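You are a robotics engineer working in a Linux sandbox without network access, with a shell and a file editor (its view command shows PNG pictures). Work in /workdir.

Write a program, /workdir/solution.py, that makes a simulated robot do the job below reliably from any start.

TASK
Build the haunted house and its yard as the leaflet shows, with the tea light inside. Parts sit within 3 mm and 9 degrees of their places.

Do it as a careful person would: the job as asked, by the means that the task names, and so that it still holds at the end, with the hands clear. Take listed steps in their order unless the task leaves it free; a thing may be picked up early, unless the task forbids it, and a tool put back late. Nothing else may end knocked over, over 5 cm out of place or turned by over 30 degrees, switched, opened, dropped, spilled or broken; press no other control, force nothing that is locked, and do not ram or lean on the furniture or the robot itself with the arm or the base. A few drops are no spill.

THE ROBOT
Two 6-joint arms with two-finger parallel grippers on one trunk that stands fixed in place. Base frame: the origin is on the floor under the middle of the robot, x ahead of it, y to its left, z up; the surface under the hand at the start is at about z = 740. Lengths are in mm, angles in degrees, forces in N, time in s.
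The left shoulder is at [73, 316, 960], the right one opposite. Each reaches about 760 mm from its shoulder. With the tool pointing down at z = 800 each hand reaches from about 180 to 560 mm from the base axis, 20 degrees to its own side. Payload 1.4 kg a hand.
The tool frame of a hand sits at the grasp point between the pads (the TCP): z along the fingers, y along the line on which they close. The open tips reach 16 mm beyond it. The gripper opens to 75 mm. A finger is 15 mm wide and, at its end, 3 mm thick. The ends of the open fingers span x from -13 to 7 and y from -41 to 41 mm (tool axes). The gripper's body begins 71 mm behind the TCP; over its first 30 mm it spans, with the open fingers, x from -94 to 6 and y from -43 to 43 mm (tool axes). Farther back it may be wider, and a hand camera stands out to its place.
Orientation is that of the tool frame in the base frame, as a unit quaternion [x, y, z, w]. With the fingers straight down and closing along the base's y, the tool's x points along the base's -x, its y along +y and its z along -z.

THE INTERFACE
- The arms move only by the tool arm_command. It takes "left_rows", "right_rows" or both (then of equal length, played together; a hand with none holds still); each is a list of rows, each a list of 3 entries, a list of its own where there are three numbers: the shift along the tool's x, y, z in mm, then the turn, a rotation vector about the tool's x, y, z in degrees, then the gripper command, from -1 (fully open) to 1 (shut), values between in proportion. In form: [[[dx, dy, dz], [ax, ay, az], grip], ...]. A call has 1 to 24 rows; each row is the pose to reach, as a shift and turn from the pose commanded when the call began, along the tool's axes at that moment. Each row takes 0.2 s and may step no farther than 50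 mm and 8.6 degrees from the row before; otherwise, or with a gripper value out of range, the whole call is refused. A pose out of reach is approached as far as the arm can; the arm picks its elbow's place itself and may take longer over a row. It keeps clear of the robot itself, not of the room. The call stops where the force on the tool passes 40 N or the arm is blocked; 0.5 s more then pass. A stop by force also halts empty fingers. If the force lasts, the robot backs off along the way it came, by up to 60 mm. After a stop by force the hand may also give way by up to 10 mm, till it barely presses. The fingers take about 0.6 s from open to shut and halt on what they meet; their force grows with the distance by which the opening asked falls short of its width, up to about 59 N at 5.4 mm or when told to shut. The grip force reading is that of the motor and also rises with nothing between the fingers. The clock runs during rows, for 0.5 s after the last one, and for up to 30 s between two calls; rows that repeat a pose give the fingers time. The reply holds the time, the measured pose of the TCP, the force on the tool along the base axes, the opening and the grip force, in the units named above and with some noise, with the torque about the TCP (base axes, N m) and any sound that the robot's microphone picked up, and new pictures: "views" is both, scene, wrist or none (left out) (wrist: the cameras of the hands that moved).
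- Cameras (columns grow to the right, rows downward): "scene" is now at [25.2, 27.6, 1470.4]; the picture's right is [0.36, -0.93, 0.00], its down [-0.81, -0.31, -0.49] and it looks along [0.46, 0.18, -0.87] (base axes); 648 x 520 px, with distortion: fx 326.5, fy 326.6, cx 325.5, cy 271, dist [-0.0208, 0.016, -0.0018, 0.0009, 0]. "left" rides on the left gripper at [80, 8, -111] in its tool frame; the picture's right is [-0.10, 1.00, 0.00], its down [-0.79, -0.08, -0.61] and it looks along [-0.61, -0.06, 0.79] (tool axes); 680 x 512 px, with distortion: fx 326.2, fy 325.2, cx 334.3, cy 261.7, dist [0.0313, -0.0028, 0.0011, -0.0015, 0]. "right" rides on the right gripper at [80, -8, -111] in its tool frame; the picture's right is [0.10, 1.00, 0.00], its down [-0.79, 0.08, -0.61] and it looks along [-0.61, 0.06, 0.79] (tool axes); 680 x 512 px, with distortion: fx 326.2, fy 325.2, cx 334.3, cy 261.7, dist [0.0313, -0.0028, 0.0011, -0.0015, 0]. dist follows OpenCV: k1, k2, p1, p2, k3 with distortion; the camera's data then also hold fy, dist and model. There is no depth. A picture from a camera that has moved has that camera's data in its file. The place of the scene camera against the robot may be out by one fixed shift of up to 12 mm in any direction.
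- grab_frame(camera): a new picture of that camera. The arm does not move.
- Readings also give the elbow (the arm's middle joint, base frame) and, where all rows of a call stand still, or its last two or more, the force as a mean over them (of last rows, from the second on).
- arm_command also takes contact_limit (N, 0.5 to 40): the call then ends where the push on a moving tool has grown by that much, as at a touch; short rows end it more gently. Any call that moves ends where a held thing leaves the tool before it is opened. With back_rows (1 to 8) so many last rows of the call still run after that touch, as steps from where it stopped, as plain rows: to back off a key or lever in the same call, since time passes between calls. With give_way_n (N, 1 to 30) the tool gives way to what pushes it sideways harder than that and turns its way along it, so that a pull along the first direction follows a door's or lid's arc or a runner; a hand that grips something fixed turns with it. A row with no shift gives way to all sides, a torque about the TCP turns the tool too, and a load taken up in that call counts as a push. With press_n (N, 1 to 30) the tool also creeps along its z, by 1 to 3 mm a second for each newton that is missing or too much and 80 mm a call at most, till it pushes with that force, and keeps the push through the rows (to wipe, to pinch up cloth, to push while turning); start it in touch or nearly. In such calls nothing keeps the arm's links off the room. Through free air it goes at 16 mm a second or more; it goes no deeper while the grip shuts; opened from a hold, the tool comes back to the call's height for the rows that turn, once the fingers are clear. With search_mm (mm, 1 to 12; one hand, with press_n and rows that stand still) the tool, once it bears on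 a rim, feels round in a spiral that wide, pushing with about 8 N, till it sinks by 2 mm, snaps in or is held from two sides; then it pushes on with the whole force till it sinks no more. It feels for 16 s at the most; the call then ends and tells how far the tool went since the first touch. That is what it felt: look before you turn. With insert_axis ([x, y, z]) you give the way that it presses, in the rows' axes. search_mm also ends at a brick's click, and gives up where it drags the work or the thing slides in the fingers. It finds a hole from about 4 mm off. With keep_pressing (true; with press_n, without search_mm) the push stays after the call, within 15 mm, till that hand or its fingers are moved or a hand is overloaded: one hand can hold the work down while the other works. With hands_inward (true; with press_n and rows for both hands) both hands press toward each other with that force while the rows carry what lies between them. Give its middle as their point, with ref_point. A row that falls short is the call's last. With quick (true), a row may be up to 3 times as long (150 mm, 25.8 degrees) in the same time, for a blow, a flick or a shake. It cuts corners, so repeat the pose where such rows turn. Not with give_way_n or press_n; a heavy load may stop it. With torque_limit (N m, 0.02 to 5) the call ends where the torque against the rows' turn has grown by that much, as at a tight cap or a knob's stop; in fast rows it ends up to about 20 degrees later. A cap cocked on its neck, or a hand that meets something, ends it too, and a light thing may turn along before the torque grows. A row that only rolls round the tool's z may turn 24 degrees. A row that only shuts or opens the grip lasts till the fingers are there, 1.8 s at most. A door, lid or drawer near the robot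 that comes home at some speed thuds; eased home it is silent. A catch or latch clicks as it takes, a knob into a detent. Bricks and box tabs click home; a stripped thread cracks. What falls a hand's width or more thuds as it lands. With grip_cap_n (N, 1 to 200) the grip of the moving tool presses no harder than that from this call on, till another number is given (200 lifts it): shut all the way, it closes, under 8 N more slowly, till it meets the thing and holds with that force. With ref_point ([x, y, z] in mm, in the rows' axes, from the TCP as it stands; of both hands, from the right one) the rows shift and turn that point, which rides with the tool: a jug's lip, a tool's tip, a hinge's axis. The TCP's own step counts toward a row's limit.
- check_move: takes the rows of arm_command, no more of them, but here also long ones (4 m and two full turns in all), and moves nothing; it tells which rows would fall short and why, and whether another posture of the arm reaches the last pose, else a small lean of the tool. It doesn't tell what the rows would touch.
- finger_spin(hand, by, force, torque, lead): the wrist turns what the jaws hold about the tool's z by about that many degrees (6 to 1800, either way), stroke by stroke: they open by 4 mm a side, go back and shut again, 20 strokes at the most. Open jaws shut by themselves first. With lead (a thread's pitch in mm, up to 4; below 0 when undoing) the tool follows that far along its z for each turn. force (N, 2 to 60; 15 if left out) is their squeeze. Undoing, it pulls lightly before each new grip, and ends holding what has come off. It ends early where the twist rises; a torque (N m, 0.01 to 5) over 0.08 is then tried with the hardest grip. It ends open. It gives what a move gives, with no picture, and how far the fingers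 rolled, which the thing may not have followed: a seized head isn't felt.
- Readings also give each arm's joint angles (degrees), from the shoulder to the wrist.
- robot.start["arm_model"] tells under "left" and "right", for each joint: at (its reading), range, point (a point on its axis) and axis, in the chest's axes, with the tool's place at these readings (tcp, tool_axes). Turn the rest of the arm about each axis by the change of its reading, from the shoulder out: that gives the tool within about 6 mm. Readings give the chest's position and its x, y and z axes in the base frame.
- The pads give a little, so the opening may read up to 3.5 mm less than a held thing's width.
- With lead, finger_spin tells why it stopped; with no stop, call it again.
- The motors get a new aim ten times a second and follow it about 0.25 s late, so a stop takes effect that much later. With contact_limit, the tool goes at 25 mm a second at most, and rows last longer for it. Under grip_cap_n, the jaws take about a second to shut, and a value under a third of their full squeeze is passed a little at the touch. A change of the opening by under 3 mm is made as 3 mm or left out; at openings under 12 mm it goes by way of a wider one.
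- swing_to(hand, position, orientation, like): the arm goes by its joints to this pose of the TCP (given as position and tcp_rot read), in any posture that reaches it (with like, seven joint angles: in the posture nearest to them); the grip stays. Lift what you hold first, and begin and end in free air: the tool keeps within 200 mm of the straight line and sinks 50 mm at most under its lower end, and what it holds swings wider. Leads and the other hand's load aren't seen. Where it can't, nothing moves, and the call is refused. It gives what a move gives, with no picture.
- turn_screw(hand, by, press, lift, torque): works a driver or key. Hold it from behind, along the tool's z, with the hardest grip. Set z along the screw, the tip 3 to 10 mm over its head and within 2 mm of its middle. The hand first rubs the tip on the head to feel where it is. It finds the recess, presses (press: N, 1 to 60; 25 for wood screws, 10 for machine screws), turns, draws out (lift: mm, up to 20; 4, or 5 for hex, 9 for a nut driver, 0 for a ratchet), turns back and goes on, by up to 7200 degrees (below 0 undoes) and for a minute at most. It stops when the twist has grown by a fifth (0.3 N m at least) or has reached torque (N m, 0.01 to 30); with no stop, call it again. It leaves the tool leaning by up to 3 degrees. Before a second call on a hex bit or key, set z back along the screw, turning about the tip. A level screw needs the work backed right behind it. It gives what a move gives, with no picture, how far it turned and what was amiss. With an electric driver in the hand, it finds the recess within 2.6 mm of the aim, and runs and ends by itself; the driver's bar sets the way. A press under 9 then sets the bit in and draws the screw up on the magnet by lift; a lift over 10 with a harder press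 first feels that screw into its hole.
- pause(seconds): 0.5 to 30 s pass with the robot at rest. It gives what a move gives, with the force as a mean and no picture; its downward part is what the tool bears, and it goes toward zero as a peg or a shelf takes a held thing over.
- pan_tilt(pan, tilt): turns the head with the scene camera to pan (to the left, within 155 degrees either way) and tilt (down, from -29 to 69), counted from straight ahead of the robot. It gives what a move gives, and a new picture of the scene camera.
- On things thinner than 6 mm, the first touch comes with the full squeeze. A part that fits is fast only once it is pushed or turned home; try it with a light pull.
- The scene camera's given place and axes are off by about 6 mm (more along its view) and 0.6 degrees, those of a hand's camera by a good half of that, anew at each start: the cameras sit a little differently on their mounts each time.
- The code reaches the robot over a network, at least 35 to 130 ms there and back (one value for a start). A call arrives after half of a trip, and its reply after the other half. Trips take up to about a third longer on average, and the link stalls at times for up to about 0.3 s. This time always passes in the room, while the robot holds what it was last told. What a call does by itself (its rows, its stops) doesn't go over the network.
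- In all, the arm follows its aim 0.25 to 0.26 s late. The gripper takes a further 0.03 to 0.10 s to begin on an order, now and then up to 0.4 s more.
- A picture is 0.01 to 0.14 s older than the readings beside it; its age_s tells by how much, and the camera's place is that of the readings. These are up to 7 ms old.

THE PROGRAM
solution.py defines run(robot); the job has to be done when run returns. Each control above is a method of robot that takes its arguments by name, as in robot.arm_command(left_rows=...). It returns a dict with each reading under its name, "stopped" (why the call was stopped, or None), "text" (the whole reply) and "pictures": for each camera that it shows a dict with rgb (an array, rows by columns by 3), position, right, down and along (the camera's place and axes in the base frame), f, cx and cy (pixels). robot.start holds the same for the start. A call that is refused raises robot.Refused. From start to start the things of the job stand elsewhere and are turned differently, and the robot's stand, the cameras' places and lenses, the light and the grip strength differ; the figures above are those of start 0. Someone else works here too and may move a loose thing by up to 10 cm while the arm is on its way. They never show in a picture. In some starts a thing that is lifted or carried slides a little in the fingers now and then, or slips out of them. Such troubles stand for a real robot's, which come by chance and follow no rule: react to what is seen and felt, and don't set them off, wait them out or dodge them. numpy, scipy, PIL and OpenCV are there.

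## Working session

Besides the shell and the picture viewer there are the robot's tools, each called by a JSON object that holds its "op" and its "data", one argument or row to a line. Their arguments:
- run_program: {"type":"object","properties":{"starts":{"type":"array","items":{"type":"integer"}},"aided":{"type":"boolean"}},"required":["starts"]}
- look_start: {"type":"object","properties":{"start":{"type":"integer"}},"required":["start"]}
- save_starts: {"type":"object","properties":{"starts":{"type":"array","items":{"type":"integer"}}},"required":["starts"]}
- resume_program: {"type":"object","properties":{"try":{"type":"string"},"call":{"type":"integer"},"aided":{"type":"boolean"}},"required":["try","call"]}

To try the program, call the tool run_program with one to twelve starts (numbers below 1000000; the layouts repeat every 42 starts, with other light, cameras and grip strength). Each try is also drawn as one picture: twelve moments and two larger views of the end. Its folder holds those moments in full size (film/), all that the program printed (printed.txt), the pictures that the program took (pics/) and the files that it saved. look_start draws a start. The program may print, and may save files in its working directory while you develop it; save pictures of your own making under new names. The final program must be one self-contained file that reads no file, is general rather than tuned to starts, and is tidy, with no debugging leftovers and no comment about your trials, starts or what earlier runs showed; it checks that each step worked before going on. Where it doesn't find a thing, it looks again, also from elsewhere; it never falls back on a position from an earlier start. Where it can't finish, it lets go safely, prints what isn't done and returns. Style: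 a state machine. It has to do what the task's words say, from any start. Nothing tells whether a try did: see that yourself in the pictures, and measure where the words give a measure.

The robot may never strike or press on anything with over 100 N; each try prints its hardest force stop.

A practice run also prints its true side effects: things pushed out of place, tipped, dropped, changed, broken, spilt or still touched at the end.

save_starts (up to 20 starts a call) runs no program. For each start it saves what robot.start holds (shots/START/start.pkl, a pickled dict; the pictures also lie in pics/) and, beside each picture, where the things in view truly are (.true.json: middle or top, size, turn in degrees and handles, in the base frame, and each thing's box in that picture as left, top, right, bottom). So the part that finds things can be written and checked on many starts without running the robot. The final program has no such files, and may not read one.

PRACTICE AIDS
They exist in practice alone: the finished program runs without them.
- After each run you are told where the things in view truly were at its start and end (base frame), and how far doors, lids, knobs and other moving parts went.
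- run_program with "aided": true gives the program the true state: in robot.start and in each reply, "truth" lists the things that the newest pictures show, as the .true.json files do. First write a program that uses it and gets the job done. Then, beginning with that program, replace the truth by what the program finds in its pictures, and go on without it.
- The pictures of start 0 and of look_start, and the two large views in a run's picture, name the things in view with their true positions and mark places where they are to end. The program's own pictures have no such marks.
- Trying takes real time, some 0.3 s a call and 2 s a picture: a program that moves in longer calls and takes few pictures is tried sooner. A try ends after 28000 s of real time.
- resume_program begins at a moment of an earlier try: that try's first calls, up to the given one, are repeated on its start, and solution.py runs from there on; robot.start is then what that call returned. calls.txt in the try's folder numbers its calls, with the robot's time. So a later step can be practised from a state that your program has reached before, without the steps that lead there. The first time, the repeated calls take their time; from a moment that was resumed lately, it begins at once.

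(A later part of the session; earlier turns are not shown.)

```bash
cd /workdir/dev; cat src/28_kit.py; cat src/35_room.py
```

```text
# --------------------------------------------------------------------------
# The leaflet, and how each piece can be held
# --------------------------------------------------------------------------

TOP, RACK_DEPTH, RECESS_DEPTH = TABLE_Z + BOARD, 8.0, 8.0


@dataclass(eq=False)
class Spot:
    """Somewhere for a piece to sit."""
    board: str
    place: np.ndarray  # in the board's frame
    joint: str = "slot"  # or "lap", "pegs", "recess", "flat"
    stroke: float = TAB  # from where the piece first meets its mates to its place
    mates: tuple = ()


def rack_slots(rack, places):
    return {name: Spot(rack, flat(x, y, -RACK_DEPTH, yaw), "slot", RACK_DEPTH) for name, (x, y, yaw) in places.items()}


STOCK = rack_slots("left rack", {
    "door gable": (-68, 105, 0), "window gable": (68, 105, 0), "forked tree": (-60, 20, 0), "tall tree": (60, 20, 0),
    "left wall": (-68, -55, 0), "right wall": (68, -55, 0), "ridge": (-54.3, -120, 180), "bat": (80, -120, 0),
}) | rack_slots("right rack", {
    "left gravestone": (-105, 30, 0), "ghost": (-35, 30, 0), "right gravestone": (30, 30, 0), "pumpkin": (98, 30, 0),
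    "left fence": (-60, 100, 0), "right fence": (60, 100, 0)})

RACKS, WALLS, GABLES = ("left rack", "right rack"), ("left wall", "right wall"), ("window gable", "door gable")
BOARDS, LYING = ("base",) + RACKS, Spot(None, np.eye(4), "flat", 0)
ROOFS = ("left roof board", "right roof board")
LOOSE, TOP_HEAVY = ROOFS + ("tea light",), ("forked tree", "tall tree", "bat")
ON_SLOPE = turn(1, ROOF_SLOPE) @ shift(x=40.3)
LEAFLET = {  # in the order of its steps
    "tea light": Spot("base", flat(*HOUSE, -RECESS_DEPTH, 0), "recess", RECESS_DEPTH),
    "left wall": Spot("base", flat(-77, 42, -TAB, 90)),
    "right wall": Spot("base", flat(7, 42, -TAB, 90)),
    "window gable": Spot("base", flat(-35, 84, -TAB, 0), "lap", 70, WALLS),
    "door gable": Spot("base", flat(-35, 0, -TAB, 0), "lap", 70, WALLS),
    "ridge": Spot("base", flat(-35, 32, 92.2, -90), "lap", 22.8, GABLES),
    "left roof board": Spot("base", flat(*HOUSE, 118.7, 180) @ ON_SLOPE, "pegs", 7.0, GABLES),
    "right roof board": Spot("base", flat(*HOUSE, 118.7, 0) @ ON_SLOPE, "pegs", 7.0, GABLES),
    "bat": Spot("base", flat(-35, -20, 107.6, 0), "lap", 23.6, ("ridge",)),
    "forked tree": Spot("base", flat(74, 55, -TAB, 0)),
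    "tall tree": Spot("base", flat(74, 55, 0, 90), "lap", 57.3, ("forked tree",)),
    "left gravestone": Spot("base", flat(48, -18, -TAB, 0)),
    "right gravestone": Spot("base", flat(92, -18, -TAB, 0)),
    "pumpkin": Spot("base", flat(22, -58, -TAB, 0)),
    "ghost": Spot("base", flat(-85, -52, -TAB, 0)),
    "left fence": Spot("base", flat(-70, -96, -TAB, 0)),
    "right fence": Spot("base", flat(70, -96, -TAB, 0)),
}


def poses_at(spot, name):
    """The poses, in the board's frame, in which a piece sits rightly at a spot."""
    if kind_of(name) == "tea light":
        yaws = range(0, 360, 45)
    else:
        yaws = (0,) if spot is LEAFLET[name] and kind_of(name) in ("ridge", "roof board") else (0, 180)
    return [spot.place @ turn(2, yaw) for yaw in yaws]


def half_foot(name):
    """Half the length of the part of a plate that stands in a slot."""
    outline = SHAPES[kind_of(name)][0].outline
    return outline[outline[:, 1] < 3, 0].max()


FINGERTIP, PAD = 15.5, 5.0  # beyond the tool's point
PAD_PLACES = {  # where the middle of the pads may lie on each plate, the best first
    "wall": [(0, 56)], "door gable": [(0, 95), (0, 75)], "window gable": [(0, 102), (0, 66)],
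    "ridge": [(-10, 24), (10, 24)], "bat": [(-14, 26), (14, 26)], "forked tree": [(0, 48), (0, 56), (0, 36)],
    "tall tree": [(0, 88), (0, 98)], "fence": [(0, 29)], "ghost": [(0, 46), (0, 55), (0, 34)],
    "pumpkin": [(0, 30), (0, 35)], "gravestone": [(0, 31), (0, 38)],
}
EDGE_PLACES = {  # x, z, width
    "gravestone": (0, 27, 27.0), "forked tree": (0, 40, 18.8), "tall tree": (0, 55, 19.0), "ghost": (0, 23, 34.8),
    "ridge": (-35, 59.8, 24.0), "pumpkin": (0, 25, 50.0)}


@dataclass
class Grasp:
    pose: np.ndarray  # of the tool, in the piece's frame
    width: float
    cost: float


def face_grasps(pads):
    return [Grasp(shift(x, 0, z) @ turn(1, tilt) @ turn(2, flip) @ DOWN @ shift(z=-PAD), THICK, (tilt / 45)**2 + 0.2 * rank)
            for rank, (x, z) in enumerate(pads) for tilt in range(-70, 71, 10) for flip in (0, 180)]


def edge_grasps(kind, x, z, width):
    """Grasps of a narrow plate by its two edges, which let the hand lean out of the plate's plane."""
    grasps = [Grasp(flat(x, 0, z, 90) @ turn(1, tilt) @ turn(2, flip) @ DOWN @ shift(z=-PAD), width, 6 + (tilt / 60)**2)
              for tilt in range(-60, 61, 15) for flip in (0, 180)]
    prism = SHAPES[kind][0]
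    return [grasp for grasp in grasps
            if prism.distance(apply(inv(prism.frame) @ grasp.pose, hand_skin("left", width + 9))).min() > 2]


def side_grasps(x, y, lowest, sides, tilts):
    """Grasps of an upright block by its sides (closing direction: width), with the fingers above a level."""
    grasps = []
    for (yaw, width), tilt, flip in itertools.product(sides.items(), tilts, (0, 180)):
        pose = turn(1, tilt) @ turn(2, flip) @ DOWN @ shift(z=3 - FINGERTIP)
        depth = apply(pose, np.concatenate(FINGER_CUTS))[:, 2].min()
        if depth > -7:
            grasps.append(Grasp(flat(x, y, lowest - depth, yaw) @ pose, width, (tilt / 35)**2))
    return grasps


GRASPS = {kind: face_grasps(pads) for kind, pads in PAD_PLACES.items()}
for kind, place in EDGE_PLACES.items():
    GRASPS[kind] += edge_grasps(kind, *place)
GRASPS["roof board"] = side_grasps(1, 0, THICK + 1.5, {0: 24, 90: 26}, range(-50, 51, 10))
GRASPS["tea light"] = side_grasps(0, 0, RECESS_DEPTH + 0.5, dict.fromkeys(range(0, 180, 30), 38), range(-30, 31, 15))
GRASPS["base"] = (side_grasps(-84.2, 42, -6.5, {90: 59.6}, range(-50, 51, 10))
                  + side_grasps(-35, 85.7, -6.5, {0: 48.6}, range(-50, 51, 10)))


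def hooking(joint, side):
    """How a piece is led into a tight joint: it leans, so that one edge dips in, and is drawn against the far wall.

    Gives that edge in the piece's frame, the way to draw it along y, and the lean.
    """
    edge, draw, lean = {"slot": (2.0, 1, 16.0), "recess": (19.0, 1, 9.0), "pegs": (44.0, -1, 12.0)}[joint]
    return np.array([0, edge * side, 0]), draw * side, -lean * side


def leaning(edge, lean, offset):
    """A piece's pose, relative to its upright pose at the joint's mouth, when it leans about an edge."""
    return shift(*(edge + offset)) @ turn(0, lean) @ shift(*-edge)
# --------------------------------------------------------------------------
# The room at one moment: what is in the way of a hand or of a camera
# --------------------------------------------------------------------------

FAR = 30.0  # clearances are not told apart beyond this
ROBOT_BOXES = np.array([[(-90, -450, 790), (170, 450, 866)], [(-70, -30, 860), (10, 50, 1600)]], float)
HOME = np.array([-8, -5, 100, 62, 90, -8.0])
PARKED = np.array([-45, -10, 100, 70, 90, 0.0])


def box_distance(points, box):
    beyond = np.maximum(box[0] - points, points - box[1])
    return norm(np.maximum(beyond, 0)) + np.minimum(beyond.max(-1), 0)


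class Room:
    def __init__(self, belief):
        self.belief = belief
        self.poses = {name: belief.pose(name) for name in belief.things}
        self.tools = {hand: belief.pose(hand) for hand in SIDE}
        self.postures = {hand: arm.joints for hand, arm in belief.arms.items()}
        self.openings = {hand: arm.opening for hand, arm in belief.arms.items()}
        self.loads = {hand: belief.children(hand) for hand in SIDE}
        self.keep_out = list(belief.keep_out)

    def suppose(self, hand, tool, opening=None):
        """Imagine a hand, with its load, at another pose."""
        for name in self.loads[hand]:
            self.poses[name] = tool @ inv(self.tools[hand]) @ self.poses[name]
        self.tools[hand], self.postures[hand] = tool, np.nan_to_num(self.belief.postures(hand, tool))
        self.openings[hand] = self.openings[hand] if opening is None else opening
        return self

    def with_poses(self, poses):
        room = copy.copy(self)
        room.poses = self.poses | poses
        return room

    def lying_on(self, board):
        """The loose things that lie on a board."""
        size = SHAPES[kind_of(board)][0].box[1, :2]
        return [name for name in LOOSE if self.belief.things[name].parent is None
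                and (abs((inv(self.poses[board]) @ self.poses[name])[:2, 3]) < size).all()]

    def moved(self, board, pose):
        """The room after a board has moved, with what is on it."""
        move = pose @ inv(self.poses[board])
        return self.with_poses({name: move @ self.poses[name]
                                for name in [board, *self.belief.children(board), *self.lying_on(board)]})

    def emptied(self):
        """The room with nothing in the hands."""
        room = copy.copy(self)
        room.loads = {hand: [] for hand in SIDE}
        return room

    def solids(self, skip=()):
        return [(name, prism, pose @ prism.frame) for name, pose in self.poses.items() if name not in skip
                for prism in SHAPES[kind_of(name)]]

    def distances(self, points, skip=()):
        """Distance of each point (n, 3) to the things and to the table."""
        least = np.minimum(points[:, 2] - TABLE_Z, FAR)
        for _, prism, frame in self.solids(skip):
            corners = apply(frame, block(*prism.box.T))
            low, high = corners.min(0) - FAR, corners.max(0) + FAR
            near = np.flatnonzero(points[:, 2] < high[2])
            near = near[((points[near] > low) & (points[near] < high)).all(1)]
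            least[near] = np.minimum(least[near], prism.distance(apply(inv(frame), points[near])))
        return least

    def skin(self, hand, opening):
        """Points on a hand and its load, in the tool's frame."""
        return np.concatenate([hand_skin(hand, round(opening))] + [
            apply(inv(self.tools[hand]) @ self.poses[name], SKINS[kind_of(name)]) for name in self.loads[hand]])

    def balls(self, hand, tools):
        return arm_balls(links(hand, np.nan_to_num(self.belief.postures(hand, tools))))

    def clearance(self, hand, tools, opening=None, skip=(), alone=False, rough=False):
        """Least room round an arm, its hand and its load, for each of an array of tool poses."""
        opening = self.openings[hand] if opening is None else opening
        skin = self.skin(hand, opening)
        skip = [*skip, *self.loads[hand], *(self.loads[OTHER[hand]] if alone else ())]
        points = apply(tools, skin[::3] if rough else skin)
        least = self.distances(points.reshape(-1, 3), skip).reshape(points.shape[:2]).min(1)
        few = points[:, ::1 if rough else 3]
        balls = self.balls(hand, tools)
        boxes = [(np.eye(4), box) for box in ROBOT_BOXES] + self.keep_out
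        for frame, box in boxes:
            least = np.minimum(least, box_distance(apply(inv(frame), few), box).min(1))
        for frame, box in boxes + [(frame, prism.box) for _, prism, frame in self.solids(skip)]:
            least = np.minimum(least, (box_distance(apply(inv(frame), balls[:, 2:]), box) - ARM_RADII[2:]).min(1))
        own = norm(few[:, :, None] - balls[:, None, :10]) - ARM_RADII[:10] + 10
        least = np.minimum(least, own.min((1, 2)))
        return least if alone else np.minimum(least, self._from_other_arm(hand, few, balls))

    def from_other_arm(self, hand, tools):
        return self._from_other_arm(hand, apply(tools, self.skin(hand, self.openings[hand])[::3]), self.balls(hand, tools))

    def _from_other_arm(self, hand, points, balls):
        other = OTHER[hand]
        theirs = arm_balls(links(other, self.postures[other]))
        between_arms = norm(balls[:, :, None] - theirs) - ARM_BERTHS[:, None] - ARM_BERTHS
        least = np.minimum(between_arms.min((1, 2)), (norm(points[:, :, None] - theirs) - ARM_BERTHS).min((1, 2)))
        for hull, frame in hand_solids(other, self.openings[other]):
            back = inv(self.tools[other] @ frame)
            least = np.minimum(least, hull.distance(apply(back, points)).min(1))
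            least = np.minimum(least, (hull.distance(apply(back, balls)) - ARM_BERTHS).min(1))
        return least - 10

    def hidden(self, points, eye, camera, skip=(), snug=()):
        """Which points an eye does not see. Things in `snug` may touch the points."""
        hidden = np.zeros(len(points), bool)
        for name, prism, frame in self.solids(skip):
            back = inv(frame)
            hidden |= prism.hides(apply(back, points), apply(back, [eye])[0], -0.35 if name in snug else 1.0)
        for box in ROBOT_BOXES[:1]:
            hidden |= np.less(*ray_in_box(points, eye, box))
        for hand in SIDE:
            for hull, frame in hand_solids(hand, self.openings[hand])[:-2 if hand == camera else None]:
                back = inv(self.tools[hand] @ frame)
                hidden |= hull.hides(apply(back, points), apply(back, [eye])[0], 1.0 if hand == camera else 2.5)
            balls = arm_balls(links(hand, self.postures[hand])) - eye
            ways = points - eye
            along = np.clip(ways @ balls.T / (ways**2).sum(1)[:, None], 0, 1)
            hidden |= (norm(along[..., None] * ways[:, None] - balls) < ARM_RADII).any(1)
        return hidden

    def edges_seen(self, name, view, camera, lens):
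        """The edges of a thing that a camera at the pose `view` shows."""
        pose = self.poses[name]
        edges = facing_edges(SHAPES[kind_of(name)], (inv(pose) @ view)[:3, 3])
        points = apply(inv(view) @ pose, edges.points)
        edges = edges[lens.shows(lens.project(points)) & (points[:, 2] > 30)]
        snug = [self.belief.things[name].parent, *BOARDS]
        return edges[~self.hidden(apply(pose, edges.points), view[:3, 3], camera, [name], snug)]

    def route(self, hand, goal, rng, margin=14.0):
        """Postures that lead to the goal with room to spare, or None."""
        ends = np.array([self.postures[hand], goal])
        tools = self.belief.tools(hand, ends)
        at_ends = self.clearance(hand, tools)

        def free(a, b):
            count = int(way_length(hand, a, b) / 14) + 2
            way = self.belief.tools(hand, a + np.linspace(0, 1, count)[:, None] * (b - a))
            need = np.minimum(margin, np.min([at_ends[i] - 2 + 0.15 * gap(tools[i], way)[0] for i in (0, 1)], 0))
            return all((self.clearance(hand, way[k::3]) >= need[k::3]).all() for k in range(min(3, count)))

        nodes = [*ends, HOME]
        for q, tool in zip(ends, tools):
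            nodes += [q - (0, lift, 0, 0, 0, 0) for lift in (7, 18, 35)]
            nodes += [self.belief.postures(hand, T) for T in (shift(z=40) @ tool, shift(z=100) @ tool, tool @ shift(z=-50))]
        known = {}
        for _ in range(4):
            nodes = nodes[:2] + [q for q in nodes[2:] if slack(q) > 0.5 and q[2] > min(EASY_ELBOW, *ends[:, 2]) - 1]
            way = lazy_search(np.array(nodes), free, known)
            if way is not None:
                return [nodes[i] for i in way[1:]]
            more = ends[rng.integers(0, 2, 40)] + rng.normal(0, 18, (40, 6)) - (0, 15, 0, 0, 0, 0)
            more = more[slack(more) > 2]
            nodes += list(more[self.clearance(hand, self.belief.tools(hand, more)) > margin][:8])
        return None


def way_length(hand, a, b):
    """About how far the hand's farthest point goes between two postures."""
    way = forward(hand, a + np.linspace(0, 1, 5)[:, None] * (b - a))
    distances, angles = gap(way[:-1], way[1:])
    return distances.sum() + 1.5 * angles.sum()


def lazy_search(nodes, free, known, most=40):
    """Shortest way from node 0 to node 1; only the links that it would use are checked."""
    lengths = norm((nodes[:, None] - nodes) * (1, 1, 1, 0.6, 0.6, 0.4)) + 5
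    for _ in range(most):
        for (i, j), is_free in known.items():
            lengths[i, j] = lengths[j, i] = lengths[i, j] if is_free else np.inf
        costs, before = dijkstra(lengths, indices=0, return_predecessors=True)
        if np.isinf(costs[1]):
            return None
        way = [1]
        while way[0] != 0:
            way.insert(0, before[way[0]])
        for link in (tuple(sorted(pair)) for pair in zip(way, way[1:])):
            if link not in known:
                known[link] = free(nodes[link[0]], nodes[link[1]])
            if not known[link]:
                break
        else:
            return way
    return None
```

```bash
cd /workdir/dev; sed -n 90,140p harness.py; grep -v "^ .*#[0-9]*  \{3,\}" /workdir/runs/049_start677/log.txt | grep -v GLANCE | head -70; grep -h "start[0-9]*" /dev/null; ls /workdir/runs | awk -F_start '{ if ($2 % 42 == 5) print $0 }'
```

```text
    if resume: J,state,R.n=restore(resume,R); J.belief.read(robot.start)
    else: J=Job(R)
    JOB[0]=J
    if prepare: state=prepare(J) or state
    try:
        while state is not State.END:
            if state in (State.PLAN,State.ARRANGE,State.CARRY,State.INSPECT): save((J,state,R.n),f'ck_{R.n:04d}.pkl')
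            if NOW[0]>limit and state in (State.PLAN,State.RECOVER,State.ARRANGE): state=State.FINISH
            STATE[0]=state; log(state.name,J.current(),f'cpu {time.process_time():.0f}'); new=J.step(state)
            if state in (State.PLAN,State.ARRANGE) and new is State.PICK:
                h=J.hop; log('  hop',h.start.name,h.start.hand,f'grasp {h.index} cost {h.cost:.1f}','to place' if h.end.spot is LEAFLET[h.start.name] else f'to stop {h.end.spot.board} {r1(h.end.spot.place[:2,3])}')
            if state in (State.SURVEY,State.EXAMINE,State.ARRANGE) and J.planner.lying():
                for n in SEARCHES: T=J.belief.pose(n); log('  at',n,r1(T[:3,3]),f'yaw {heading(T):.1f} tilt {tilt_of(T):.1f}')
            state=new
        J.report()
    except Exception:
        log(traceback.format_exc()); print(traceback.format_exc()[-600:])
    pickle.dump(R.log,open('calls.pkl','wb'))
    log('end rss',resource.getrusage(resource.RUSAGE_SELF).ru_maxrss//1024,'cpu',time.process_time())
   0.0 #0 SURVEY tea light cpu 1
   4.8 #3   at base [445.4 150.2 752.0] yaw -177.3 tilt 0.0
   4.8 #3   at left rack [492.6 420.8 752.0] yaw -88.4 tilt 0.0
   4.8 #3   at right rack [475.5 -140.7 752.0] yaw -98.9 tilt 0.0
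   4.8 #3   at left roof board [418.6 -51.1 751.9] yaw -98.6 tilt 0.2
   4.8 #3   at right roof board [404.2 -142.2 752.2] yaw -98.7 tilt 0.2
   4.8 #3   at tea light [392.9 -230.5 748.4] yaw 0.0 tilt 1.1
   4.8 #3 CALIBRATE tea light cpu 5
  37.0 #20 EXAMINE tea light cpu 8
  48.0 #26   at base [461.0 129.8 751.9] yaw -177.1 tilt 0.0
  48.0 #26   at left rack [506.4 400.2 752.0] yaw -88.1 tilt 0.0
  48.0 #26   at right rack [492.2 -159.7 752.0] yaw -98.7 tilt 0.0
  48.0 #26   at left roof board [435.1 -70.2 753.2] yaw -98.7 tilt 0.4
  48.0 #26   at right roof board [421.5 -161.1 752.9] yaw -98.9 tilt 0.4
  48.0 #26   at tea light [408.4 -248.4 751.9] yaw 0.0 tilt 0.8
  48.0 #26 ARRANGE tea light cpu 11
  72.6 #36   at base [460.7 129.8 751.9] yaw -177.1 tilt 0.0
  72.6 #36   at left rack [464.9 398.9 752.0] yaw -95.0 tilt 0.0
  72.6 #36   at right rack [492.1 -159.7 752.1] yaw -98.6 tilt 0.0
  72.6 #36   at left roof board [435.0 -70.2 753.2] yaw -98.7 tilt 0.4
  72.6 #36   at right roof board [421.4 -161.1 752.9] yaw -98.8 tilt 0.4
  72.6 #36   at tea light [408.4 -248.4 751.9] yaw 0.0 tilt 0.8
  72.6 #36 EXAMINE tea light cpu 23
  72.6 #37   at base [460.7 129.8 751.9] yaw -177.1 tilt 0.0
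  72.6 #37   at left rack [464.9 398.9 752.0] yaw -95.0 tilt 0.0
  72.6 #37   at right rack [492.1 -159.7 752.1] yaw -98.6 tilt 0.0
  72.6 #37   at left roof board [435.0 -70.2 753.2] yaw -98.7 tilt 0.4
  72.6 #37   at right roof board [421.4 -161.1 752.9] yaw -98.8 tilt 0.4
  72.6 #37   at tea light [408.4 -248.4 751.9] yaw 0.0 tilt 0.8
  72.6 #37 ARRANGE tea light cpu 23
 109.2 #49   at base [412.5 110.5 752.0] yaw -177.4 tilt 0.0
 109.2 #49   at left rack [464.6 398.9 752.0] yaw -94.9 tilt 0.0
 109.2 #49   at right rack [492.1 -159.7 752.1] yaw -98.6 tilt 0.0
 109.2 #49   at left roof board [434.9 -70.2 753.2] yaw -98.6 tilt 0.4
 109.2 #49   at right roof board [421.4 -161.1 752.9] yaw -98.8 tilt 0.4
 109.2 #49   at tea light [408.4 -248.5 751.9] yaw 0.0 tilt 0.8
 109.2 #49 EXAMINE tea light cpu 43
 109.2 #50   at base [412.5 110.5 752.0] yaw -177.4 tilt 0.0
 109.2 #50   at left rack [464.6 398.9 752.0] yaw -94.9 tilt 0.0
 109.2 #50   at right rack [492.1 -159.7 752.1] yaw -98.6 tilt 0.0
 109.2 #50   at left roof board [434.9 -70.2 753.2] yaw -98.6 tilt 0.4
 109.2 #50   at right roof board [421.4 -161.1 752.9] yaw -98.8 tilt 0.4
 109.2 #50   at tea light [408.4 -248.5 751.9] yaw 0.0 tilt 0.8
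 109.2 #50 ARRANGE tea light cpu 43
 109.2 #50   at base [412.5 110.5 752.0] yaw -177.4 tilt 0.0
 109.2 #50   at left rack [464.6 398.9 752.0] yaw -94.9 tilt 0.0
 109.2 #50   at right rack [492.1 -159.7 752.1] yaw -98.6 tilt 0.0
 109.2 #50   at left roof board [434.9 -70.2 753.2] yaw -98.6 tilt 0.4
 109.2 #50   at right roof board [421.4 -161.1 752.9] yaw -98.8 tilt 0.4
 109.2 #50   at tea light [408.4 -248.5 751.9] yaw 0.0 tilt 0.8
 109.2 #50 PLAN tea light cpu 53
 109.2 #50   hop tea light right grasp 53 cost 3.5 to place
 109.2 #50 PICK tea light cpu 54
 129.6 #57 CARRY tea light cpu 55
 140.6 #60 FIT tea light cpu 55
 150.3 #70   INSERT tea light right recess manner 1 OK 6s
 150.3 #70 RELEASE tea light cpu 57
 154.8 #73 CHECK tea light cpu 57
 154.8 #74 EXAMINE left wall cpu 57
 154.8 #75   at base [412.2 111.6 752.0] yaw -177.6 tilt 0.0
 154.8 #75   at left rack [464.7 398.5 752.0] yaw -95.0 tilt 0.0
 154.8 #75   at right rack [492.1 -159.8 752.1] yaw -98.6 tilt 0.0
 154.8 #75   at left roof board [434.9 -70.4 753.2] yaw -98.6 tilt 0.4
 154.8 #75   at right roof board [421.4 -161.4 753.0] yaw -98.8 tilt 0.4
 154.8 #75   at tea light [449.0 71.0 744.1] yaw -177.6 tilt 0.2
 154.8 #75 PLAN left wall cpu 57
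 154.8 #75   hop left wall left grasp 11 cost 0.2 to place
 154.8 #75 PICK left wall cpu 58
 165.8 #82 CARRY left wall cpu 59
 176.4 #84 FIT left wall cpu 59
022_start131
026_start299
031_start425
041_start551
047_start635
049_start677
```

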